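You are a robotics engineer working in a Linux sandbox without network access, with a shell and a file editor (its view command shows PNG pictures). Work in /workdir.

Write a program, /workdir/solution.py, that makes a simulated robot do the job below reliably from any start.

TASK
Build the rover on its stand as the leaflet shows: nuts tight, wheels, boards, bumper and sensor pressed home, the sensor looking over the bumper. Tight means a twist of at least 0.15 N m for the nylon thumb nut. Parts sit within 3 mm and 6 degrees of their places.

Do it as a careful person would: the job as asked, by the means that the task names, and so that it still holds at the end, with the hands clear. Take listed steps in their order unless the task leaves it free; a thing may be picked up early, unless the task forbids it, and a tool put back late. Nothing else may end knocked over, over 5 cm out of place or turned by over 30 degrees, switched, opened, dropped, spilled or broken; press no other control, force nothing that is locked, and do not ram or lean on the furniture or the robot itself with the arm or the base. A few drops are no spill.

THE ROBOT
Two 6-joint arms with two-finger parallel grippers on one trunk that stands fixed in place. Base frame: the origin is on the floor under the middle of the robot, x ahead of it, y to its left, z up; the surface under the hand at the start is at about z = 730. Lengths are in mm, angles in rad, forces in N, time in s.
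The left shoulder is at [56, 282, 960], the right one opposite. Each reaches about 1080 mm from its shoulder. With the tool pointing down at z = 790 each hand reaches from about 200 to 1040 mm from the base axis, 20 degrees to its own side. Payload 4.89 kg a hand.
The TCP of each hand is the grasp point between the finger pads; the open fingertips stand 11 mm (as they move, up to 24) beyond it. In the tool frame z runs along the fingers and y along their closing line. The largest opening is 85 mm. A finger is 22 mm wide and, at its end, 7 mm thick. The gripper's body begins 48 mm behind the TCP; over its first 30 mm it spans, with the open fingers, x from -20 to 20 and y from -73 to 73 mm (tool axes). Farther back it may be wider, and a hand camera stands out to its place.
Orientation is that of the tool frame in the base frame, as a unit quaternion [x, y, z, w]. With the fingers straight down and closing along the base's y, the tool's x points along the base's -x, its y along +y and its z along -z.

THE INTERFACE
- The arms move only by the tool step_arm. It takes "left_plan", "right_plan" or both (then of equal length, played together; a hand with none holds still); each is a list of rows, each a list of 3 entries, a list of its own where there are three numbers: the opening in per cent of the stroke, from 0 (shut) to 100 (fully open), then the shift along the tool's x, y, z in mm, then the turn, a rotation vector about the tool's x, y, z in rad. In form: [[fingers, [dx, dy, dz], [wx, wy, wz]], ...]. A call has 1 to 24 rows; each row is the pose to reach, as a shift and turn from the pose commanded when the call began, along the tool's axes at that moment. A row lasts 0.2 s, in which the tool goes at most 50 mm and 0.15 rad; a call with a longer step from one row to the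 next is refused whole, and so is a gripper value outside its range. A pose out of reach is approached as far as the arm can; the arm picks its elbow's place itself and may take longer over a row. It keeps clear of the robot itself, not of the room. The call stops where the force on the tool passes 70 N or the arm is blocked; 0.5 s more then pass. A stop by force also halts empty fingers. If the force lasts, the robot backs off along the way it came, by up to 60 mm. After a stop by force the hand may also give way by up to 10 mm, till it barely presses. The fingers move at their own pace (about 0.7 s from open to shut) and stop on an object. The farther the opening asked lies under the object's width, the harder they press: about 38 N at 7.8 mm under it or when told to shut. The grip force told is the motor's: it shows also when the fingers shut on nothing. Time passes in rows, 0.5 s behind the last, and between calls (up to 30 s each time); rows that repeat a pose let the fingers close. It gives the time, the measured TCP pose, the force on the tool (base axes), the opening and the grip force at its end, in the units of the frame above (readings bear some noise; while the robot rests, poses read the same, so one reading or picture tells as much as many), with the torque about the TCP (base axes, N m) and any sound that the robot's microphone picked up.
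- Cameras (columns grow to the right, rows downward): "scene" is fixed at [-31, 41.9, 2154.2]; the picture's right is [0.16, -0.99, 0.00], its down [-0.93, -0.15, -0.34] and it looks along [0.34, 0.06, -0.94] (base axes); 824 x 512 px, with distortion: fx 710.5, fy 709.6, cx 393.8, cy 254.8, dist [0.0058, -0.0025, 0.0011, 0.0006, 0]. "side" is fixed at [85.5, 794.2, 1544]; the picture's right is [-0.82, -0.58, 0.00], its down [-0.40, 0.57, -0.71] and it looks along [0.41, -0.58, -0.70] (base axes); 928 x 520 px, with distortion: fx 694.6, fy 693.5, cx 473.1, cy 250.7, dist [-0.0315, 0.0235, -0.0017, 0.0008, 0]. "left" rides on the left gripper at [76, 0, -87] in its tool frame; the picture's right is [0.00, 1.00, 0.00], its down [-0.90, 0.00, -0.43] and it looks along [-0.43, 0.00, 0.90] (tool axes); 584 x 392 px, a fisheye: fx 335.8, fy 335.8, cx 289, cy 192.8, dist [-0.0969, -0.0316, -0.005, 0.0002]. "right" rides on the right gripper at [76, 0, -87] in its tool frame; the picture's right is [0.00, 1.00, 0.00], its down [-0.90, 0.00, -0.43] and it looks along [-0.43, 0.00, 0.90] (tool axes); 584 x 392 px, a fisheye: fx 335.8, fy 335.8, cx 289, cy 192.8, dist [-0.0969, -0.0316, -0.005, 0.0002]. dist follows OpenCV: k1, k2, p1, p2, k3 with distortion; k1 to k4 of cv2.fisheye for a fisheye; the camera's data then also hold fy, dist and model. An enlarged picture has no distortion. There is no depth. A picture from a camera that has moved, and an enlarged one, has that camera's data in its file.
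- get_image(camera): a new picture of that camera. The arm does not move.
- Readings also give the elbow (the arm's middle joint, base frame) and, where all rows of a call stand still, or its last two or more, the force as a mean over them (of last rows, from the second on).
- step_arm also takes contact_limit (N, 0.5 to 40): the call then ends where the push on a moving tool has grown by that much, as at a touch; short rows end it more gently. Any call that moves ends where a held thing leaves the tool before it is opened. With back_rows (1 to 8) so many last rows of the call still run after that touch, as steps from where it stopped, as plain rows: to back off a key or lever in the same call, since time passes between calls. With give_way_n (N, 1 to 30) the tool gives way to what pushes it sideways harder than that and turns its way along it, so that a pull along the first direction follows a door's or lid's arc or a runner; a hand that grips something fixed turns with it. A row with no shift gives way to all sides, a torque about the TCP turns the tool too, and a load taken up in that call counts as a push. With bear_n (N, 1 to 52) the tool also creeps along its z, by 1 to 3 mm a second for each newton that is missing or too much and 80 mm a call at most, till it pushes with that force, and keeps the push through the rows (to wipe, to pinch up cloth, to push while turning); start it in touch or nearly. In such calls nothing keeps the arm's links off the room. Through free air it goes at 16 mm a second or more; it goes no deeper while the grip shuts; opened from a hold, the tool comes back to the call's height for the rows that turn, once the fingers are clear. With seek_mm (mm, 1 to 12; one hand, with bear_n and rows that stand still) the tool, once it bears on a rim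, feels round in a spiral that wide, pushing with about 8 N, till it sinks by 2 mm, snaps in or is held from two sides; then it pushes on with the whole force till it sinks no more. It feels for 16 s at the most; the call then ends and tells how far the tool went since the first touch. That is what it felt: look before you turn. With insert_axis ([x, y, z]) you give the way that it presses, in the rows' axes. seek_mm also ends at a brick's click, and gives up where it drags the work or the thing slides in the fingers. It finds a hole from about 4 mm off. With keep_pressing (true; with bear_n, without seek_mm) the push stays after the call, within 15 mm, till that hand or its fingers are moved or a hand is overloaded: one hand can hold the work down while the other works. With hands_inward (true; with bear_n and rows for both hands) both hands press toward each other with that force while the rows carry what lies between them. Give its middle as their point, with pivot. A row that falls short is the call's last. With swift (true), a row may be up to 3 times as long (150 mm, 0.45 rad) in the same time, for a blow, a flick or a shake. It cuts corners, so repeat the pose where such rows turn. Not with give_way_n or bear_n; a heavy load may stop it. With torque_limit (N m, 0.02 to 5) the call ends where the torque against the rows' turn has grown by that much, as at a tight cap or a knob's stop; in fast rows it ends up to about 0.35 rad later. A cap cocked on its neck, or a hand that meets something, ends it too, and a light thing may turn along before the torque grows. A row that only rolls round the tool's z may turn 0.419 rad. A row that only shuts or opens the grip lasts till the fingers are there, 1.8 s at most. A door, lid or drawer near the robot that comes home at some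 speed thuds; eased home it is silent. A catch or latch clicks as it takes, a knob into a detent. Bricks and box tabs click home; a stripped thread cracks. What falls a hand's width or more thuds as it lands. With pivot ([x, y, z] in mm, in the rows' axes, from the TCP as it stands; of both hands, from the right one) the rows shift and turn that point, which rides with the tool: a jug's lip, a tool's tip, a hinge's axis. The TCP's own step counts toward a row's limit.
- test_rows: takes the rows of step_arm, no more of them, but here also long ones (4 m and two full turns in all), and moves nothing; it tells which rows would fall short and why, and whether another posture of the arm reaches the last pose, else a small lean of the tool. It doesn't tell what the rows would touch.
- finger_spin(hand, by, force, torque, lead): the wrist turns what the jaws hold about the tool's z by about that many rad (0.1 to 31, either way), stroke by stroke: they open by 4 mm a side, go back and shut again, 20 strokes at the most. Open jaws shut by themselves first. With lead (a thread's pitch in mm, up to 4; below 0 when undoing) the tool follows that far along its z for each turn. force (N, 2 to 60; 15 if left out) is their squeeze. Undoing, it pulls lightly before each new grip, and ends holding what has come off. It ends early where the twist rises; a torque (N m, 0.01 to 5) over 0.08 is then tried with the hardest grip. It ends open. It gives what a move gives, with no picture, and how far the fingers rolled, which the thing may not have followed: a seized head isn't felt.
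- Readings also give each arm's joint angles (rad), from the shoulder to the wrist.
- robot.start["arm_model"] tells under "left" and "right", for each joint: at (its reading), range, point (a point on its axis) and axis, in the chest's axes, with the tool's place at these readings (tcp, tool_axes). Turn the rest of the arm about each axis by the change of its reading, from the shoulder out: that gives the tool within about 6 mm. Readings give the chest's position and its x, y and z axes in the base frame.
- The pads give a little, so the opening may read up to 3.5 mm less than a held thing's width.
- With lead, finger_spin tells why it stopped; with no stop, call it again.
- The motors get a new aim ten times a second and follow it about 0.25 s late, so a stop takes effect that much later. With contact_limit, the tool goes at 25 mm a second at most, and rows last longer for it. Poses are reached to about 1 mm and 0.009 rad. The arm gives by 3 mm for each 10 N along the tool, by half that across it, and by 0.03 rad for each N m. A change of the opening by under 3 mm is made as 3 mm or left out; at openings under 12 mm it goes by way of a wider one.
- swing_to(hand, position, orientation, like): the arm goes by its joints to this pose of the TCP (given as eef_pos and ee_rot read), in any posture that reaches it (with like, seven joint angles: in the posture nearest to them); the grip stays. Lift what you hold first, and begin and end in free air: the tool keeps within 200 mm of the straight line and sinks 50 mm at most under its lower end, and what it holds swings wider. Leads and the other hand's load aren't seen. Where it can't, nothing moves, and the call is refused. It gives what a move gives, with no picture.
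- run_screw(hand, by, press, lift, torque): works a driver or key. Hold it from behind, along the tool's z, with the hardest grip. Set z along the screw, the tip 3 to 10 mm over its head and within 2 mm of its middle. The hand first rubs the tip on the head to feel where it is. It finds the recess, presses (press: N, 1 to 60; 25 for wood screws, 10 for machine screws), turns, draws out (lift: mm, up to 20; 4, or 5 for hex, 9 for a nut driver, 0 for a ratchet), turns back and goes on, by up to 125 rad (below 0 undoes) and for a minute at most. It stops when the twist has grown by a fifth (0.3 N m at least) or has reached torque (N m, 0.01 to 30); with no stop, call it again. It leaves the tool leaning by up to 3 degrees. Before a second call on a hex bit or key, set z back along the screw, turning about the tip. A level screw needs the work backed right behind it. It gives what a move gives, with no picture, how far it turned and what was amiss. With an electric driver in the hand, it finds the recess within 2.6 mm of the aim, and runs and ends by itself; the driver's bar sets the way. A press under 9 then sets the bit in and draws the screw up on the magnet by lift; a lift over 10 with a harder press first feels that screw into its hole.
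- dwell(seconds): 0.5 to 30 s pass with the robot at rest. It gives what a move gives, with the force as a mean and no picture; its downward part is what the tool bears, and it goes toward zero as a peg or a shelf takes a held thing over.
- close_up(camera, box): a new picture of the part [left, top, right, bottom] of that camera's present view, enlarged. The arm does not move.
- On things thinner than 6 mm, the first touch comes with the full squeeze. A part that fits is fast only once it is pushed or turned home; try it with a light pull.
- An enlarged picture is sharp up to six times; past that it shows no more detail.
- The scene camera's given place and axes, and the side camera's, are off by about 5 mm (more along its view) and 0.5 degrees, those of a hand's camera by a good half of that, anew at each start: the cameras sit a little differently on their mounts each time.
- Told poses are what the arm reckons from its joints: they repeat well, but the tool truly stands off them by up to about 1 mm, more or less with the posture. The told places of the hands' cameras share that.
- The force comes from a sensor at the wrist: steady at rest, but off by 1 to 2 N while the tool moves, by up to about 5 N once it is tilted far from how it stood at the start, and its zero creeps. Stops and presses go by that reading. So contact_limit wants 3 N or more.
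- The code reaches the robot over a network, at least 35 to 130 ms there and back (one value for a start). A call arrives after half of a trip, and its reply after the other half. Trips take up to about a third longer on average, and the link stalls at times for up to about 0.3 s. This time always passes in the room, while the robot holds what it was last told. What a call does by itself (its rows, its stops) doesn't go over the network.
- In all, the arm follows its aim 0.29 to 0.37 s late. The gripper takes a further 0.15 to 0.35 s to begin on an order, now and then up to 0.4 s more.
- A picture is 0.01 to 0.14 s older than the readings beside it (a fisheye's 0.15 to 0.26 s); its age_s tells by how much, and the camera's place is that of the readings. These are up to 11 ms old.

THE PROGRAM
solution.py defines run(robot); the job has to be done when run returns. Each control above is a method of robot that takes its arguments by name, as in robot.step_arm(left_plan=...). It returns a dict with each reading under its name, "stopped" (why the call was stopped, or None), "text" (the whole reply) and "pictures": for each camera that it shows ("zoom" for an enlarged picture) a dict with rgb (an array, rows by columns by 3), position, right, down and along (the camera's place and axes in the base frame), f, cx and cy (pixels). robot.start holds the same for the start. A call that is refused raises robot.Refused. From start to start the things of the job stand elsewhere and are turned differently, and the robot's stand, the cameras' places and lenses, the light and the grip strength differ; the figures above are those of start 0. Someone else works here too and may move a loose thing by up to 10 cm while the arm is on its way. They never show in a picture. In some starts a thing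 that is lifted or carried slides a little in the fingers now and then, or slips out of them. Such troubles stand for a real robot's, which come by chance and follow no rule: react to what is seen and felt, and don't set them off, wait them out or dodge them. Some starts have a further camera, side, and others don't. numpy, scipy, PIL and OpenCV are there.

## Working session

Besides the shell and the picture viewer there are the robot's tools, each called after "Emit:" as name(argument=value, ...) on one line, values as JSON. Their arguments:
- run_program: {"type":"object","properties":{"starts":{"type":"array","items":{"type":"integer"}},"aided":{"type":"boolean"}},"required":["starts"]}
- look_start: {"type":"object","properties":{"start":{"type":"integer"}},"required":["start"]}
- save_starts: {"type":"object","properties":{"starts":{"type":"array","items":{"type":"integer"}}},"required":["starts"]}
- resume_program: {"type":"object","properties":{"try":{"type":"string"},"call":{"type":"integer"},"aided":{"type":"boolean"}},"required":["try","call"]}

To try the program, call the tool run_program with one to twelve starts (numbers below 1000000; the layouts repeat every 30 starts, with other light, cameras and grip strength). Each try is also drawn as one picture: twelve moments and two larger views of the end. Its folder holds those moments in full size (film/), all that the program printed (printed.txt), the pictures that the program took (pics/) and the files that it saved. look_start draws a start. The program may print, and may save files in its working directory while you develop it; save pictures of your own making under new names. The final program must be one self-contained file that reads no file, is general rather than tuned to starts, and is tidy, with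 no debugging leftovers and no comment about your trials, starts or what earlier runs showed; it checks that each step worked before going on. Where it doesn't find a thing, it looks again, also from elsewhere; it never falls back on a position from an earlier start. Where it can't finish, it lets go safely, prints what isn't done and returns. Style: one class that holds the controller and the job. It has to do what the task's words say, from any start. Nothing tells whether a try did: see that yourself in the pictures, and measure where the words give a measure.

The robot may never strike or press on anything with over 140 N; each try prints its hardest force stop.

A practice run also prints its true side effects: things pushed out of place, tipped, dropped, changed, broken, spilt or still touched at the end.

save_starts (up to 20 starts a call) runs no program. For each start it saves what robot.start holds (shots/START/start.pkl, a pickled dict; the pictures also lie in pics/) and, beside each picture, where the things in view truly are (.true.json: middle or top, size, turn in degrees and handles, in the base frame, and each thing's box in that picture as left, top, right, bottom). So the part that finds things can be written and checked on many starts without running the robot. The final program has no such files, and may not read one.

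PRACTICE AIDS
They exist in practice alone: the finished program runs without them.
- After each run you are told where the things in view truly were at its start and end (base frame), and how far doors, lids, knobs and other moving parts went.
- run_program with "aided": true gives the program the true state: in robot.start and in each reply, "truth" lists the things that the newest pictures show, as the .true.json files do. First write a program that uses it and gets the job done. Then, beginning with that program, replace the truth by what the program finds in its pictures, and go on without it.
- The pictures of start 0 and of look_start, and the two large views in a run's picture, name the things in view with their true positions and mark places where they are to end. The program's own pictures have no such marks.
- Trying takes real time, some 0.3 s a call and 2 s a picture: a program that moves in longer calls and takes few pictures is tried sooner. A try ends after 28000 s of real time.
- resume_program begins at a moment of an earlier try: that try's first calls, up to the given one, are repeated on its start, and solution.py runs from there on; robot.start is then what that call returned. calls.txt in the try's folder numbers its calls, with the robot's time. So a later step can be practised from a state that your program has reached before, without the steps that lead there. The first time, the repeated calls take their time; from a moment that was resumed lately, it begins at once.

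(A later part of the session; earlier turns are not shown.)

View /workdir/v/a.png

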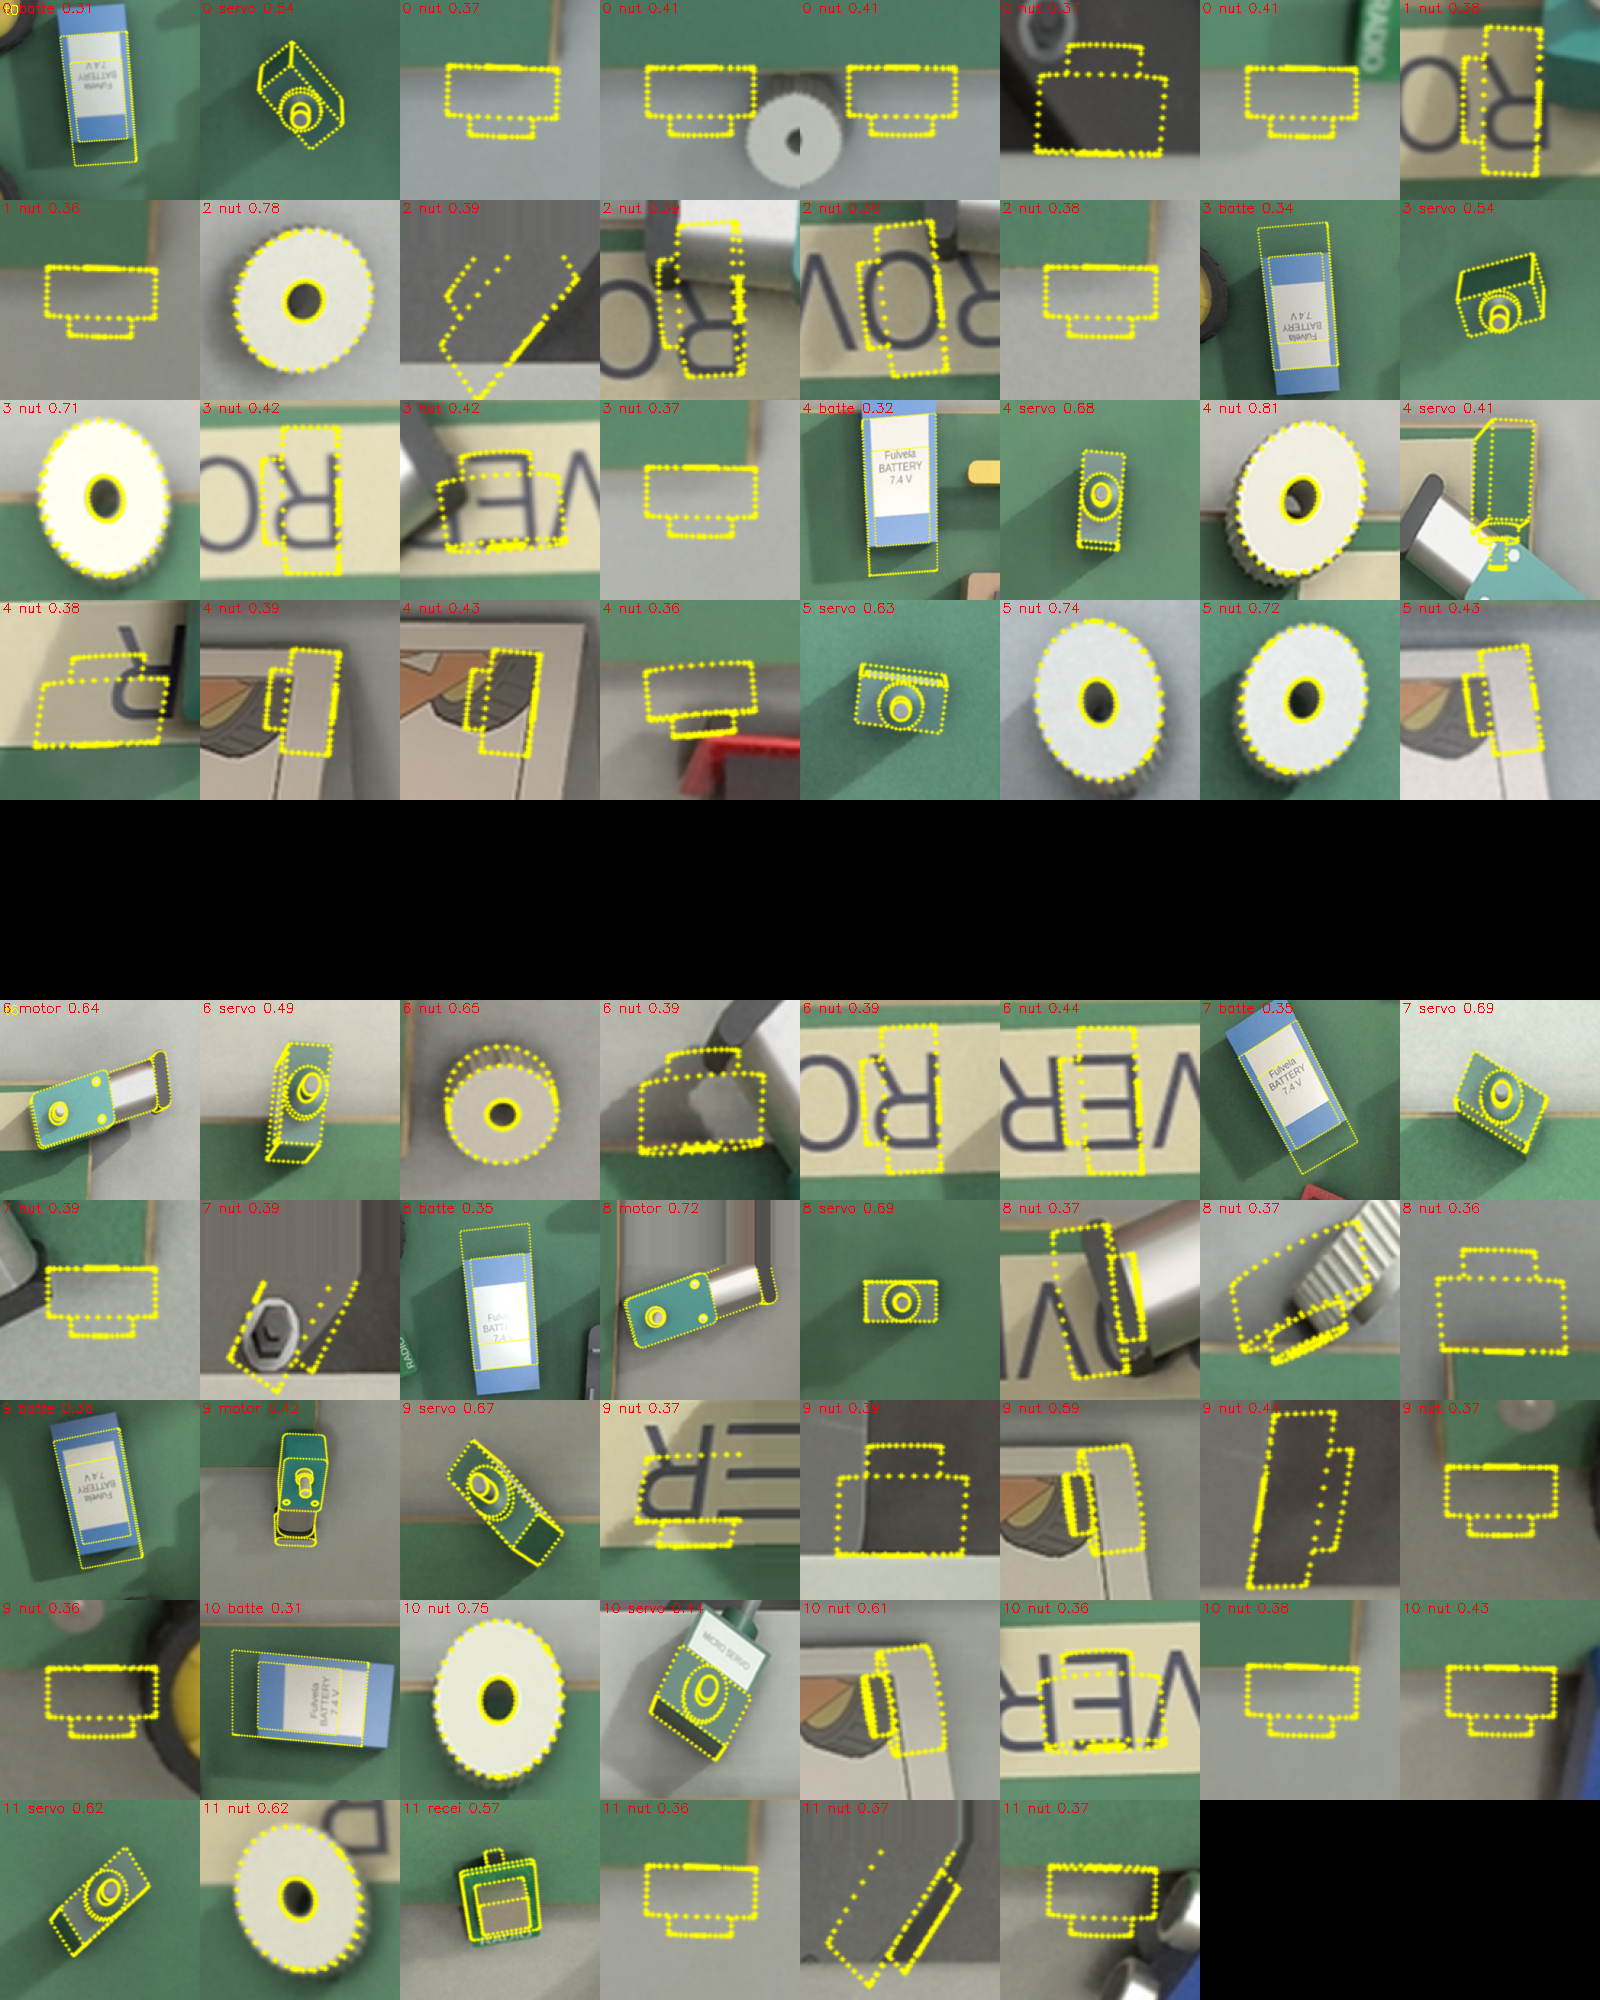

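```bash
cd /workdir; ls; wc -l src/*.py *.py
```

```text
P_chassis.pkl
P_deck.pkl
__pycache__
boot.py
colours.pkl
core.py
devfit.py
devmodels.py
devtruth.py
dv.py
he0.pkl
he1.pkl
mont.py
pics
runs
shots
solution.py
src
start0
survey0.py
t1.py
t2.py
v
xlib.py
  160 src/a_geom.py
  117 src/b_parts.py
  148 src/c_edges.py
  246 src/d_find.py
   69 src/e_arm.py
   79 src/i_scan.py
   54 boot.py
    3 core.py
   73 devfit.py
   95 devmodels.py
    8 devtruth.py
   20 dv.py
   15 mont.py
   51 solution.py
   51 survey0.py
   10 t1.py
   36 t2.py
   53 xlib.py
 1288 total
```

```bash
cd /workdir; cat src/a_geom.py src/b_parts.py
```

```text
import itertools
import math
from types import SimpleNamespace as Record

import cv2
import numpy as np
from scipy.spatial import ConvexHull, cKDTree
from scipy.spatial.transform import Rotation

# ---------------------------------------------------------------- frames

EX, EY, EZ = np.eye(3)


def unit(v):
    return np.asarray(v, float) / np.linalg.norm(v)


def turn(axis, degrees):
    """Rotation matrix about an axis."""
    return Rotation.from_rotvec(unit(axis) * np.radians(degrees)).as_matrix()


def frame(origin=(0, 0, 0), axes=None):
    pose = np.eye(4)
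    pose[:3, 3] = origin
    if axes is not None:
        pose[:3, :3] = axes
    return pose


def inverse(pose):
    return frame(-pose[:3, :3].T @ pose[:3, 3], pose[:3, :3].T)


def place(pose, points):
    """Points of a frame, given in its parent."""
    return np.asarray(points, float) @ pose[:3, :3].T + pose[:3, 3]


def shifted(pose, by):
    return frame(pose[:3, 3] + by, pose[:3, :3])


def nudged(pose, step):
    """The pose shifted by step[:3] and turned about its origin by step[3:]."""
    return frame(pose[:3, 3] + step[:3], Rotation.from_rotvec(step[3:]).as_matrix() @ pose[:3, :3])


def step_between(start, end):
    """The step for which nudged(start, step) is end."""
    spin = Rotation.from_matrix(end[:3, :3] @ start[:3, :3].T).as_rotvec()
    return np.r_[end[:3, 3] - start[:3, 3], spin]


def apart(start, end):
    """Distance in mm and angle in degrees between two poses."""
    step = step_between(start, end)
    return np.linalg.norm(step[:3]), np.degrees(np.linalg.norm(step[3:]))


def angle(a, b):
    return np.degrees(np.arccos(np.clip(unit(a) @ unit(b), -1, 1)))


def aligning(a, b):
    """The smallest rotation that takes direction a to direction b."""
    axis = np.cross(a, b)
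    if np.linalg.norm(axis) < 1e-9:
        axis = np.cross(a, np.eye(3)[np.argmin(np.abs(a))])
    return turn(axis, angle(a, b))


# ---------------------------------------------------------------- solids

def prism(colour, outline, ends, axis=2):
    """A convex outline, in the two axes that follow `axis`, drawn out along it."""
    outline = np.asarray(outline, float)
    after = np.roll(outline, -1, 0)
    if np.sum(outline[:, 0] * after[:, 1] - outline[:, 1] * after[:, 0]) < 0:
        outline = outline[::-1]
    rings = [np.c_[np.full(len(outline), end), outline] for end in sorted(ends)]
    return colour, np.roll(rings, axis, 2)


def block(colour, x, y, z, corner=0.0, axis=2):
    """A box between these limits, its edges along `axis` rounded."""
    ends, u, v = np.sort(np.roll([x, y, z], -axis, 0))
    outline = []
    for quarter, (i, j) in enumerate([(1, 1), (0, 1), (0, 0), (1, 0)]):
        middle = np.array([u[i] + corner * (1 - 2 * i), v[j] + corner * (1 - 2 * j)])
        for a in np.radians(90 * quarter + np.linspace(0, 90, 5 if corner else 1)):
            outline.append(middle + corner * np.array([np.cos(a), np.sin(a)]))
    return prism(colour, outline, ends, axis)


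def disc(colour, middle, radius, ends, axis=2):
    a = np.linspace(0, 2 * np.pi, 32, endpoint=False)
    return prism(colour, middle + radius * np.c_[np.cos(a), np.sin(a)], ends, axis)


def solid(prisms, spacing=1.5):
    """A body of prisms, with their faces as planes and with points along their edges."""
    normals, offsets, first, edges = [], [], [], []
    for index, (_, (low, high)) in enumerate(prisms):
        n, base, up = len(low), len(normals), unit(high[0] - low[0])
        sides = [unit(np.cross(low[(i + 1) % n] - low[i], up)) for i in range(n)]
        first.append(base)
        normals += sides + [-up, up]
        offsets += [s @ p for s, p in zip(sides, low)] + [-up @ low[0], up @ high[0]]
        thick = (high[0] - low[0]) @ up > 0.3
        for i in range(n):
            j = (i + 1) % n
            edges.append((high[i], high[j], base + i, base + n + 1, index))
            if thick:
                edges.append((low[i], low[j], base + i, base + n, index))
                edges.append((low[j], high[j], base + i, base + j, index))
    starts, stops, face_a, face_b, owner = (np.array(column) for column in zip(*edges))
    body = Record(prisms=prisms, normals=np.array(normals), offsets=np.array(offsets), first=np.array(first),
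                  colours=np.array([colour for colour, _ in prisms]), starts=starts, stops=stops,
                  corners=np.vstack([rings.reshape(-1, 3) for _, rings in prisms]))
    lengths = np.linalg.norm(stops - starts, axis=1)
    counts = np.maximum(1, np.round(lengths / spacing)).astype(int)
    edge = np.repeat(np.arange(len(edges)), counts)
    share = np.concatenate([(np.arange(n) + 0.5) / n for n in counts])
    points = starts[edge] + share[:, None] * (stops - starts)[edge]

    # Edges buried in a neighbour, or flush with one of the same colour, don't show.
    a, b = 0.2 * body.normals[face_a[edge]], 0.2 * body.normals[face_b[edge]]
    sharp = np.sum(a * b, 1) < 0.035
    beyond, past_a, past_b = (plane_gaps(body, points + side) < 0 for side in (a + b, a - b, b - a))
    alike = body.colours[owner[edge], None] == body.colours
    buried = beyond.any(1) & (past_a.any(1) & past_b.any(1) | ~sharp)
    flush = sharp & ~beyond.any(1) & ((past_a | past_b) & alike).any(1)
    keep = ~buried & ~flush
    body.edge, body.share, body.points, body.sharp = edge[keep], share[keep], points[keep], sharp[keep]
    body.face_a, body.face_b, body.owner = face_a[body.edge], face_b[body.edge], owner[body.edge]
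    body.tangents = ((stops - starts) / lengths[:, None])[body.edge]
    body.stretch = (lengths / counts)[body.edge]
    body.low, body.high = body.corners.min(0), body.corners.max(0)
    body.hull = body.corners[ConvexHull(body.corners).vertices]
    body.middle = (body.low + body.high) / 2
    body.radius = np.linalg.norm(body.corners - body.middle, axis=1).max()
    return body


def plane_gaps(body, points):
    """How far each point lies outside each prism (negative inside)."""
    return np.maximum.reduceat(points @ body.normals.T - body.offsets, body.first, axis=1)


def cast(body, eye, points):
    """Where rays from the eye through the points meet the body (1 is at the point), and which prism."""
    slope = ((points - eye) @ body.normals.T).astype(np.float32)
    slope[slope == 0] = 1e-9
    reach = (body.offsets - body.normals @ eye).astype(np.float32) / slope
    enter = np.maximum.reduceat(np.where(slope < 0, reach, -np.inf), body.first, axis=1)
    leave = np.minimum.reduceat(np.where(slope > 0, reach, np.inf), body.first, axis=1)
    enter[(enter > leave) | (enter < 0)] = np.inf
    return enter.min(1), enter.argmin(1)
# ---------------------------------------------------------------- the kit, in mm

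def span(half, middle=0.0):
    return middle - half, middle + half


def wall(colour, axis, length, inner, thick, height):
    """A wall along x or y, bevelled inside at the top; `thick` is signed and points outward."""
    outline = np.array([(inner, 0), (inner + thick, 0), (inner + thick, height),
                        (inner + np.sign(thick), height), (inner, height - 1.1)])
    return prism(colour, outline[:, ::-1] if axis else outline, length, axis)


def pocket(colour, x, half_x, half_y, thick, height):
    return ([wall(colour, 0, span(half_x + thick, x), s * half_y, s * thick, height) for s in (1, -1)]
            + [wall(colour, 1, span(half_y + thick), x + s * half_x, s * thick, height) for s in (1, -1)])


def ring(colour, inner, outer, ends):
    a = np.linspace(0, 2 * np.pi, 21)
    rays = np.c_[np.cos(a), np.sin(a)]
    return [prism(colour, [inner * p, outer * p, outer * q, inner * q], ends) for p, q in zip(rays, rays[1:])]


def arrow(base, tip, y, half):
    return prism("white", [(base, y - half), (base, y + half), (tip, y)], (0, 0.1))


def board(colour, half_x, half_y, pins, parts):
    """A circuit board on two plugs, and the ways to hold it by its edges."""
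    plugs = [block("black", span(2.55, s * (half_x - 5.5)), span(1.27 * n + 0.2), (0, 8.2))
             for s, n in zip((-1, 1), pins)]
    holds = [(1, span(half_x - 2), span(half_y), (8.2, 9.9)), (0, span(half_x), span(half_y - 2), (8.2, 9.9))]
    return [block(colour, span(half_x), span(half_y), (8.2, 9.9), 1.7)] + parts + plugs, holds


def chassis_prisms():
    """The chassis on its stand; the origin is on top of the plate, x points to the front."""
    prisms = [block("slate", span(90), span(59), (-2.9, 0), 5.4), block("slate", (90, 106), span(30), (-2.9, 0)),
              block("wood", (-99, 115), span(45), (-STAND_HEIGHT, -2.9), 3.5), arrow(46, 60.3, 0, 8.3)]
    prisms += pocket("slate", 0, 36.6, 19.6, 2.2, 6.2) + pocket("slate", 97, 5.2, 15.2, 1.9, 9)
    for s, far in ((1, 110.3), (-1, -94.3)):
        prisms += [disc("slate", (72 * s, 0), 7.9, (0, 23.8)), disc("steel", (72 * s, 0), 3, (23.8, STUD_TOP)),
                   block("wood", span(20), span(3.6, 63.3 * s), (-2.9, 3), 1.5),
                   block("wood", span(3.6, far), span(20), (-2.9, 3), 1.5)]
        for t in (1, -1):
            across = (33.1 * t, 57.9 * t)
            prisms += [wall("grey", 0, (8.1 * s, 77.9 * s), 35.6 * t, -2.5 * t, 10),
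                       wall("grey", 0, (8.1 * s, 57 * s), 55.4 * t, 2.5 * t, 10),
                       wall("grey", 1, across, 10.6 * s, -2.5 * s, 10), wall("grey", 1, across, 75.4 * s, 2.5 * s, 10)]
    return prisms


def deck_prisms():
    sockets = [(-61.5, 31, 2, 2), (-32.5, 31, 2, 4), (-4, 25.5, 8, 2),
               (-56.5, -30, 2, 6), (-33.5, -30, 2, 3), (-4, -25.5, 5, 2)]
    return ([block("orange", span(86), span(55), (-2.5, 0))] + pocket("orange", 40, 6.2, 11.7, 2.5, 13)
            + [block("black", span(1.27 * nx + 2.12, x), span(1.27 * ny + 2.12, y), (0, 8.2))
               for x, y, nx, ny in sockets]
            + [arrow(62, 80.2, 32 * s, 10.2) for s in (1, -1)]
            + [disc("any", (72 * s, 0), 3.3, (0, 0.1)) for s in (1, -1)])


def kind(name, prisms, holds=(), ups="+z", count=1, alike=1):
    """One kind of part.

    holds: (closing axis, x, y, z limits) of boxes whose two faces the pads may take.
    ups: which of its axes can point up when it rests.  alike: how many turns about z leave it the same.
    """
    axes = {"x": EX, "y": EY, "z": EZ}
    rests = [aligning(axes[up[1]] * float(up[0] + "1"), EZ) for up in ups.split()]
    turns = [frame(axes=turn(EZ, 360 * k / alike)) for k in range(alike)]
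    return Record(name=name, body=solid(prisms), holds=holds, rests=rests, count=count, turns=turns,
                  round=alike > 2, aspects={}, grasps=None)


STAND_HEIGHT, STUD_TOP, MAT_THICKNESS = 32.5, 35.5, 11.0
MAT_LOW, MAT_HIGH = np.array([-127.5, -398.5]), np.array([193.5, 398.5])
LEAFLET = solid([prism("white", [(-43.5, -137), (221, -292), (221, -330), (-43.5, -330)], span(213), 1)], 50)
CHASSIS = kind("chassis", chassis_prisms())
DECK = kind("deck", deck_prisms(), [(1, (-12, 4), span(30.2), (0, 8.2)), (0, (31.3, 48.7), span(14.2), (0, 13))])
BATTERY = kind("battery",
               [block("blue", span(36), span(19), (1.6, 19.7)), block("blue", span(34.7), span(17.7), (0, 1.6)),
                block("white", span(22), span(15), (19.7, 19.8))],
               [(1, span(36), span(19), (1.6, 19.7)), (0, span(36), span(19), (1.6, 19.7))], "+z -z +y -y", alike=2)
MOTOR = kind("motor",
             [block("teal", (-5, 32), span(11), (0, 19), 2.7), block("steel", (-26, -5), span(10), (0.9, 18.1), 6.2, 0),
              block("black", (-32, -26), span(11), (0, 19), 2.7), disc("white", (21, 0), 4.2, (19, 22.6)),
              disc("white", (21, 0), 2.7, (22.6, 32.7))] + [disc("steel", (1, y), 1.6, (19, 19.1)) for y in span(7.5)],
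             [(0, span(32), span(8.5), (0, 19)), (1, (-5, 29), span(11), (0, 19)), (2, (-5, 16), span(11), (0, 19))],
             "+z +y -y", count=4)
WHEEL = kind("wheel",
             [disc("yellow", (0, 0), 21, (16.6, 16.7)), disc("yellow", (0, 0), 20.6, (-0.1, 0.3)),
              disc("black", (0, 0), 27.8, (2.3, 16.6)), disc("black", (0, 0), 26.1, (0, 2.3)),
              disc("hole", (0, 0), 3.1, (-0.2, 0.3))] + ring("black", 21.1, 26.2, (16.6, 19.7)),
             [(1, span(3), span(27.4), (2.3, 17.1))], "+z -z +x", count=4, alike=24)
NUT = kind("nut",
           [disc("white", (0, 0), 11.3, (4, 14)), disc("white", (0, 0), 6.5, (0, 4)),
            disc("hole", (0, 0), 3.3, (14, 14.1)), disc("hole", (0, 0), 3.6, (-0.1, 0.3))],
           [(1, span(3), span(11.2), (4, 14))], "+z -z +x", count=2, alike=24)
CONTROLLER = kind("controller", *board("purple", 31, 16, (5, 8), [
    block("beige", (-5, 13), (-5, 11), (9.9, 13), 1), block("beige", (-29.6, -20.4), (-1.6, 7.6), (9.9, 13.1), 1.5),
    block("black", (19.5, 24.6), (-1.5, 7.6), (9.9, 11.1))]), "+z -z")
RECEIVER = kind("receiver", *board("green", 20, 12, (4, 2), [block("beige", (-5, 13), span(8), (9.9, 18), 1)]), "+z -z")
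DRIVER = kind("motor driver", *board("red", 17, 15, (3, 6), [block("black", (-7, 11), span(9), (9.9, 21.8))]), "+z -z")
SERVO = kind("servo",
             [block("moss", span(11.5), span(6), (0, 24)), disc("moss", (0, 0), 5.8, (24, 27.6)),
              disc("steel", (0, 0), 2.4, (27.6, 34.7)), block("white", span(10), (5.7, 6.1), (13.9, 23))],
             [(1, span(11.5), span(6), (0, 24)), (0, span(11.5), span(6), (0, 24))], "+z +y -y +x -x")
SENSOR = kind("sensor",
              [block("navy", (-10, 4), span(23), (8, 30), 2.3), disc("grey", (0, 0), 11, (0, 8))]
              + [disc("steel", (y, 19), 8, (4, 10.5), 0) for y in span(13)],
              [(1, (-7.7, 1.7), span(23), (8, 30)), (0, (-10, 10.5), span(15), (13, 25))], "+z +x -x -z")
BUMPER = kind("bumper",
              [block("yellow", span(5.1), span(47.8), (9.3, 21.3), 4.3), block("black", span(5), span(15), (0, 9.3))],
              [(0, span(5.1), span(40), (9.3, 21.3)), (2, span(5.1), span(43), (9.3, 21.3))], "+z +x -z", alike=2)
LOOSE = [DECK, BATTERY, WHEEL, BUMPER, MOTOR, CONTROLLER, DRIVER, SENSOR, RECEIVER, SERVO, NUT]
```

```bash
cd /workdir; cat src/c_edges.py src/d_find.py
```

```text
# ---------------------------------------------------------------- fitting solids to pictures

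def project(view, points):
    local = place(inverse(view.pose), points)
    return local[..., :2] / np.maximum(local[..., 2:], 1e-3) * view.f + view.centre


def in_view(view, points, margin=4):
    pixels = project(view, points)
    return np.all((pixels > margin) & (pixels < np.array(view.rgb.shape[1::-1]) - 1 - margin), -1)


def hidden(view, points, others):
    """Which points the other bodies, given with their poses, hide from the camera."""
    eye, lost = view.pose[:3, 3], np.zeros(len(points), bool)
    rays = points - eye
    for body, pose in others:
        towards = place(pose, body.middle) - eye
        along = np.clip(rays @ towards / np.sum(rays * rays, 1), 0, 1)
        near = ~lost & (np.linalg.norm(rays * along[:, None] - towards, axis=1) < body.radius)
        if near.any():
            back = inverse(pose)
            lost[near] = cast(body, place(back, eye), place(back, points[near]))[0] < 0.995
    return lost


def facing_edges(body, eye, index):
    """Which of these edge points show from a place in the body's own frame."""
    facing = body.normals @ eye > body.offsets
    a, b = facing[body.face_a[index]], facing[body.face_b[index]]
    index = index[(a != b) | (a & body.sharp[index])]
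    if len(index):
        points = body.points[index]
        index = index[(1 - cast(body, eye, points)[0]) * np.linalg.norm(points - eye, axis=1) < 0.5]
    return index


def seen_edges(body, pose, view, others=()):
    """Indices of the body's edge points that the picture should show."""
    framed = np.flatnonzero(in_view(view, place(pose, body.points)))
    index = facing_edges(body, place(inverse(pose), view.pose[:3, 3]), framed)
    return index[~hidden(view, place(pose, body.points[index]), list(others) + view.own)]


def sample(image, pixels):
    pixels = pixels.astype(np.float32)
    return cv2.remap(image, pixels[..., 0], pixels[..., 1], cv2.INTER_LINEAR, borderMode=cv2.BORDER_REPLICATE)


def match_edges(view, points, tangents, reach):
    """Seek an edge of the picture across each edge point, about `reach` mm to either side.

    Gives the direction of search in space, how far along it the edge lies (mm), and its clearness (0 to 1).
    """
    eye = view.pose[:3, 3]
    across = np.cross(tangents, points - eye)
    across /= np.linalg.norm(across, axis=1, keepdims=True) + 1e-9
    pixels = project(view, points)
    along = project(view, points + 0.1 * tangents) - pixels
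    along /= np.linalg.norm(along, axis=1, keepdims=True) + 1e-9
    normal = along[:, ::-1] * [-1, 1]
    per_mm = np.sum((project(view, points + 0.1 * across) - pixels) * normal, 1) / 0.1
    scale = np.median(np.abs(per_mm))
    stride = max(1.0, reach * scale / 10)
    count = int(np.ceil(2.5 * reach * scale / stride)) + 3
    steps = np.arange(-count, count + 1) * stride
    line = pixels[:, None] + normal[:, None] * steps[:, None]
    strips = [sample(view.smooth, line + k * stride * along[:, None]) for k in (-3, -1, 1, 3)]
    profile = np.mean(strips, 0)
    change = profile[:, 2:] - profile[:, :-2]
    level = cv2.blur(profile, (9, 1))[:, 1:-1] + 20
    bright = np.sum(change * level, 2, keepdims=True) / np.sum(level * level, 2, keepdims=True)
    tint = np.linalg.norm(change - bright * level, axis=2) / level.mean(2)
    strength = np.hypot(bright[..., 0], 1.5 * tint)
    middle = strength[:, 1:-1]
    peaks = np.where((middle >= strength[:, 2:]) & (middle > strength[:, :-2]), middle, 0)
    clear = peaks ** 2 / (peaks ** 2 + 0.07 ** 2)
    near = np.exp(-0.5 * (steps[2:-2] / (reach * np.abs(per_mm[:, None]) + 1)) ** 2)
    best = np.argmax(clear * peaks ** 0.3 * near, 1)
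    rows = np.arange(len(points))
    before, at, after = (strength[rows, best + k] for k in range(3))
    between = np.clip(0.5 * (before - after) / np.minimum(before - 2 * at + after, -1e-6), -0.5, 0.5)
    found = steps[best + 2] + between * stride

    # An edge of the picture belongs to the nearest edge of the solid that runs its way.
    spot = pixels + normal * found[:, None]
    rivals = cKDTree(pixels).query(spot, k=list(range(1, min(5, len(points)) + 1)))[1]
    away = np.abs(np.sum((spot[:, None] - pixels[rivals]) * normal[rivals], 2))
    parallel = np.abs(np.sum(along[rivals] * along[:, None], 2)) > 0.95
    taken = np.any(parallel & (away < np.abs(found[:, None]) - 1.0), 1)
    return across, found / per_mm, clear[rows, best] * ~taken


EDGE_NOISE = 1.0
FREE = (1e3,) * 6
LEVEL = (1e3, 1e3, 1e3, 1e-5, 1e-5, 1e3)
RESTING = (1e3, 1e3, 1e-3, 1e-5, 1e-5, 1e3)


def edge_rows(body, pose, view, index, reach):
    """Least-squares rows that move a body onto its edges in one picture: points, directions, gaps, weights."""
    points = place(pose, body.points[index])
    across, gap, clear = match_edges(view, points, body.tangents[index] @ pose[:3, :3].T, reach)
    return points, across, gap, clear * body.stretch[index] / (1 + (gap / (0.8 * reach)) ** 2)


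def fit(body, pose, views, reaches, others=(), spread=FREE, prior=None):
    """Refine a body's pose on its edges. Along each base axis it stays within about `spread` of `prior`."""
    pivot = frame(body.middle)
    prior = (pose if prior is None else prior) @ pivot
    stiffness = (EDGE_NOISE / np.asarray(spread, float)) ** 2
    for reach in reaches:
        middle = pose @ pivot
        normal, right = np.diag(stiffness + [0.3, 0.3, 0.3, 30, 30, 30]), stiffness * step_between(middle, prior)
        for view in views:
            index = seen_edges(body, pose, view, others)
            if len(index) > 5:
                points, across, gap, weight = edge_rows(body, pose, view, index, reach)
                rows = np.c_[across, np.cross(points - middle[:3, 3], across)]
                normal += rows.T @ (rows * weight[:, None])
                right += rows.T @ (weight * gap)
        pose = nudged(middle, np.linalg.solve(normal, right)) @ inverse(pivot)
    return pose


def boldness(body, eye, index):
    """The length that edge points show, less where the same paint lies on both sides."""
    points = body.points[index]
    across = np.cross(body.tangents[index], points - eye) / np.linalg.norm(points - eye, axis=1, keepdims=True)
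    length = np.linalg.norm(across, axis=1)
    aside = 0.6 * across / (length[:, None] + 1e-9)
    reach, owner = cast(body, eye, np.vstack([points + aside, points - aside]))
    one, other = np.where(np.isfinite(reach), body.colours[owner], "").reshape(2, -1)
    return body.stretch[index] * length * np.where(one == other, 0.25, 1.0)


def edge_share(body, pose, views, others=(), within=0.6):
    """The share of a body's visible edges that the pictures bear out."""
    good = total = 0.0
    for view in views:
        index = seen_edges(body, pose, view, others)
        if len(index) > 5:
            _, gap, clear = match_edges(view, place(pose, body.points[index]),
                                        body.tangents[index] @ pose[:3, :3].T, 1.5 * within)
            weight = boldness(body, place(inverse(pose), view.pose[:3, 3]), index)
            good += np.sum(weight * np.clip(1.6 * clear - 0.4, 0, 1) * np.exp(-0.5 * (gap / within) ** 2))
            total += weight.sum()
    return good / (total + 1e-6)
# ---------------------------------------------------------------- finding parts in pictures

# Each paint's colour in light that shows the mat as listed, and how much glare it may take on.
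PAINTS = {"mat": (66, 104, 82, 0), "grey": (120, 121, 122, 20), "white": (185, 183, 178, 20),
          "steel": (140, 138, 136, 90), "slate": (48, 49, 53, 30), "black": (24, 24, 25, 45), "hole": (50, 52, 44, 45),
          "beige": (146, 137, 122, 60), "wood": (140, 108, 74, 30), "orange": (175, 85, 36, 45),
          "yellow": (172, 145, 30, 60), "red": (135, 20, 25, 60), "purple": (62, 36, 80, 60),
          "blue": (42, 100, 178, 70), "navy": (27, 52, 132, 70), "teal": (30, 112, 115, 60),
          "green": (22, 85, 46, 60), "moss": (22, 52, 40, 70)}
PAINT_INDEX = {name: i for i, name in enumerate(list(PAINTS) + ["any"])}
SHADES, BRIGHTEST = 40, 300.0


def paint_table():
    """For every colour that a pixel can have, how well it goes with each paint (0 to 1)."""
    def features(rgb):
        logs = np.log(rgb + 5)
        return np.stack([logs[..., 0] - logs[..., 1], logs[..., 2] - logs[..., 1], logs.mean(-1)], -1)

    levels = ((np.arange(SHADES) + 0.5) / SHADES) ** 2 * BRIGHTEST
    colours = np.stack(np.meshgrid(levels, levels, levels, indexing="ij"), -1).reshape(-1, 3)
    pixels = features(colours).astype(np.float32)
    hue = 0.04 + 1.5 / (colours.mean(1, keepdims=True) + 5)
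    spread = np.c_[hue, hue, np.full_like(hue, 0.2)].astype(np.float32)
    odds = np.zeros((len(colours), len(PAINT_INDEX)), np.float32)
    for i, (*rgb, gloss) in enumerate(PAINTS.values()):
        glares = np.linspace(0, 1, 7) ** 2 * gloss
        for light, glare in itertools.product((0.3, 0.45, 0.65, 0.9, 1.2, 1.5), glares):
            miss = np.sum(((pixels - features(light * np.array(rgb) + glare).astype(np.float32)) / spread) ** 2, 1)
            odds[:, i] += (1 + miss / 5) ** -4
    odds[:, -1] = best = odds.max(1)
    return odds / (odds + 0.15 * best[:, None] + 1e-3)


def shade_of(view):
    """The picture as indices into the paint table."""
    steps = np.minimum(np.sqrt(view.smooth * view.gain / BRIGHTEST) * SHADES, SHADES - 1).astype(np.int32)
    return (steps[..., 0] * SHADES + steps[..., 1]) * SHADES + steps[..., 2]


def mat_pixels(view):
    red, green, blue = np.moveaxis(view.smooth + 3, 2, 0)
    return (green > 1.25 * red) & (green > 1.1 * blue)


def ray(view, pixels):
    directions = np.concatenate([(pixels - view.centre) / view.f, np.ones_like(pixels[..., :1])], -1)
    return directions @ view.pose[:3, :3].T


def on_level(view, pixels, z):
    """Where the pixels' rays reach this height."""
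    directions = ray(view, np.asarray(pixels, float))
    reach = (z - view.pose[2, 3]) / np.minimum(directions[..., 2], -0.05)
    return view.pose[:3, 3] + directions * reach[..., None]


def reduced(view, centre, half, grain):
    """A square of the picture, `half` mm to each side of a point, at about `grain` mm a pixel."""
    middle = project(view, centre)
    shrink = view.f / place(inverse(view.pose), centre)[2] * grain
    size = int(2 * half / grain)
    corner = middle - shrink * size / 2
    source = cv2.GaussianBlur(view.smooth, (0, 0), 0.45 * shrink) if shrink > 1.5 else view.smooth
    smooth = cv2.warpAffine(source, np.array([[shrink, 0, corner[0]], [0, shrink, corner[1]]]), (size, size),
                            flags=cv2.INTER_LINEAR | cv2.WARP_INVERSE_MAP, borderMode=cv2.BORDER_REPLICATE)
    return Record(pose=view.pose, f=view.f / shrink, centre=(view.centre - corner) / shrink, smooth=smooth,
                  gain=view.gain)


def slopes(view):
    """The picture's structure tensor (xx, xy, yy), from relative changes of brightness and tint."""
    logs = np.log(view.smooth + 20)
    logs = 1.5 * logs - 0.9 * logs.mean(2, keepdims=True)
    dx, dy = cv2.Sobel(logs, -1, 1, 0) / 4, cv2.Sobel(logs, -1, 0, 1) / 4
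    return np.sum(dx * dx, 2), np.sum(dx * dy, 2), np.sum(dy * dy, 2)


def edge_planes(view):
    """For eight directions, how clear an edge runs that way at or next to each pixel."""
    xx, xy, yy = slopes(view)
    strength = np.hypot(xx - yy, 2 * xy)
    way = np.arctan2(2 * xy, xx - yy)
    clear = strength / (strength + 0.1 ** 2)
    planes = np.dstack([clear * np.maximum(0, -np.cos(way - k * np.pi / 4)) ** 2 for k in range(8)])
    return 0.6 * cv2.dilate(planes, np.ones((3, 3))) + 0.4 * cv2.dilate(planes, np.ones((5, 5)))


def aspect(part, direction):
    """Sample points on the edges and faces that a kind of part shows toward a direction of its own frame."""
    key = tuple(np.round(4 * direction).astype(int))
    if key not in part.aspects:
        body, toward = part.body, unit(key)
        eye = body.middle + 400 * toward
        index = facing_edges(body, eye, np.arange(len(body.points)))
        length = np.cumsum(boldness(body, eye, index))
        index = index[np.searchsorted(length, (np.arange(80) + 0.5) / 80 * length[-1])]
        grid = np.linspace(-body.radius, body.radius, 40)
        aims = body.middle + np.array(list(itertools.product(grid, grid, [0]))) @ aligning(EZ, toward).T
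        reach, owner = cast(body, eye, aims)
        hit = np.flatnonzero(np.isfinite(reach))
        hit = hit[np.linspace(0, len(hit) - 1, 80).astype(int)]
        faces, colours = eye + (aims[hit] - eye) * reach[hit, None], body.colours[owner[hit]]
        keyed = colours == body.colours[0]
        part.aspects[key] = (body.points[index], body.tangents[index], faces,
                             np.array([PAINT_INDEX[c] for c in colours]), faces[keyed if keyed.any() else ...].mean(0))
    return part.aspects[key]


def search(part, view, spot, attitudes, keep=4):
    """The likeliest poses of a part whose main colour shows around a spot on the ground."""
    grain = max(0.7, part.body.radius / 42)
    small = reduced(view, spot, 1.7 * part.body.radius + 20, grain)
    planes, shades = edge_planes(small), shade_of(small)
    eye = view.pose[:3, 3]
    toward = unit(eye - spot)
    edges, tangents, faces, paints, anchors = map(np.array, zip(*[aspect(part, toward @ axes) for axes in attitudes]))
    hull = part.body.hull @ attitudes[:, 2].T
    anchors = np.einsum("hij,hj->hi", attitudes, anchors)
    origins = spot + toward * ((anchors[:, 2] - hull.min(0)) / toward[2])[:, None] - anchors

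    def pixels(points):
        return project(small, points @ attitudes.transpose(0, 2, 1) + origins[:, None])

    size, steps = len(shades), np.arange(-9, 10, 3)
    shifts = np.array(list(itertools.product(steps, steps)))
    at_edges = pixels(edges)
    along = pixels(edges + tangents) - at_edges
    way = np.round(np.arctan2(along[..., 1], along[..., 0]) * 8 / np.pi).astype(int) % 8
    at_edges, at_faces = (np.clip(np.round(p), 9, size - 10).astype(np.int32) @ [1, size]
                          for p in (at_edges, pixels(faces)))
    scores = np.array([planes.reshape(-1, 8)[at_edges + shift, way].mean(1)
                       * PAINT_FIT[shades.ravel()[at_faces + shift], paints].mean(1) for shift in shifts @ [1, size]])
    best, poses = scores.max(0), []
    while len(poses) < keep and best.max() > max(0.15, 0.75 * scores.max()):
        h = best.argmax()
        shift = shifts[scores[:, h].argmax()]
        anchor = origins[h] + anchors[h]
        poses.append(frame(on_level(small, project(small, anchor) + shift, anchor[2]) - anchors[h], attitudes[h]))
        likeness = np.max([np.sum(attitudes * (attitudes[h] @ same[:3, :3]), (1, 2)) for same in part.turns], 0)
        best[likeness > 1 + 2 * np.cos(np.radians(22))] = 0
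    return poses


def paint_share(part, pose, views, others=()):
    """How well the pictures' colours go with the part's faces (0 to 1)."""
    fits = []
    for view in views:
        toward = unit(place(inverse(pose), view.pose[:3, 3]) - part.body.middle)
        _, _, faces, paints, _ = aspect(part, toward)
        points = place(pose, faces)
        shown = in_view(view, points) & ~hidden(view, points, list(others) + view.own)
        columns, rows = np.round(project(view, points[shown])).astype(int).T
        fits.extend(PAINT_FIT[view.shades[rows, columns], paints[shown]])
    return np.mean(fits) if len(fits) > 10 else 0.0


def match(part, pose, views, others=()):
    """How well the pictures bear out a part at this pose (0 to 1)."""
    return edge_share(part.body, pose, views, others) * paint_share(part, pose, views, others)


def covered(view, bodies):
    """A mask of the pixels that the bodies, given with their poses, take up."""
    mask = np.zeros(view.shades.shape, np.uint8)
    for body, pose in bodies:
        for _, rings in body.prisms:
            corners = place(pose, rings.reshape(-1, 3))
            if place(inverse(view.pose), corners)[:, 2].min() > 10:
                cv2.fillConvexPoly(mask, cv2.convexHull(np.round(project(view, corners)).astype(np.int32)), 1)
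    return cv2.dilate(mask, np.ones((9, 9))) > 0


def seeds(part, view, allowed, per_mm):
    """Pixels around which a part may show: patches of its colour or, for the faint ones, of corners."""
    colour, rings = part.body.prisms[0]
    size = np.linalg.norm(rings - rings.mean((0, 1)), axis=2).max() * per_mm / 2
    fitting = PAINT_FIT[view.shades, PAINT_INDEX[colour]]

    def halved(image):
        return cv2.resize(image.astype(np.float32), None, fx=0.5, fy=0.5, interpolation=cv2.INTER_AREA)

    def gathered(image):
        return cv2.GaussianBlur(image, (0, 0), 0.55 * size)

    if part in (NUT, SERVO, RECEIVER):
        xx, xy, yy = slopes(view)
        weight = allowed * (xx + yy > 0.05 ** 2) / (np.sqrt(xx + yy) + 0.1) ** 2
        xx, xy, yy = (gathered(halved(weight * term)) for term in (xx, xy, yy))
        patch, response = None, 5 * (xx + yy - np.hypot(xx - yy, 2 * xy)) * gathered(halved(fitting))
    else:
        patch = halved(allowed & (fitting > 0.75))
        response = gathered(patch)
    found = []
    while len(found) < part.count + 3 and response.max() > 0.08:
        peak = np.array(cv2.minMaxLoc(response)[3], float)
        cv2.circle(response, np.int32(peak), int(1.7 * size), 0, -1)
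        if patch is not None:
            pixels = np.argwhere(patch > 0.5)[:, ::-1]
            for _ in range(5):
                near = np.linalg.norm(pixels - peak, axis=1) < 1.2 * size
                peak = pixels[near].mean(0) if near.any() else peak
        if all(np.linalg.norm(2 * peak - other) > size for other in found):
            found.append(2 * peak + 0.5)
    return found


def sphere(count):
    """Directions spread evenly all round."""
    z = 1 - (2 * np.arange(count) + 1) / count
    a = np.arange(count) * np.pi * (3 - np.sqrt(5))
    return np.c_[np.sqrt(1 - z * z) * np.cos(a), np.sqrt(1 - z * z) * np.sin(a), z]


def levelled(part, pose):
    """The pose turned about the part's middle into its nearest way of resting, and by how many degrees."""
    up = pose[2, :3]
    ups = [rest[2] for rest in part.rests]
    if part.round:
        ups = [EZ, -EZ, unit([up[0] + 1e-9, up[1], 0])]
    lying = pose[:3, :3] @ max(ups, key=lambda u: u @ up)
    pivot = frame(place(pose, part.body.middle))
    return pivot @ frame(axes=aligning(lying, EZ)) @ inverse(pivot) @ pose, angle(lying, EZ)


def lowest(part, pose):
    return place(pose, part.body.hull)[:, 2].min()


def overlap(a, b):
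    """Whether two things would take up the same room."""
    if np.linalg.norm(middle_of(a) - middle_of(b)) > a.part.body.radius + b.part.body.radius:
        return False
    for one, other in ((a, b), (b, a)):
        body = one.part.body
        inner = np.vstack([body.middle, (body.hull[::3] + body.middle) / 2])
        if np.mean(plane_gaps(other.part.body, place(inverse(other.pose) @ one.pose, inner)).min(1) < 0) > 0.15:
            return True
    return np.linalg.norm(middle_of(a) - middle_of(b)) < 12


def middle_of(thing):
    return place(thing.pose, thing.part.body.middle)


PAINT_FIT = paint_table()
```

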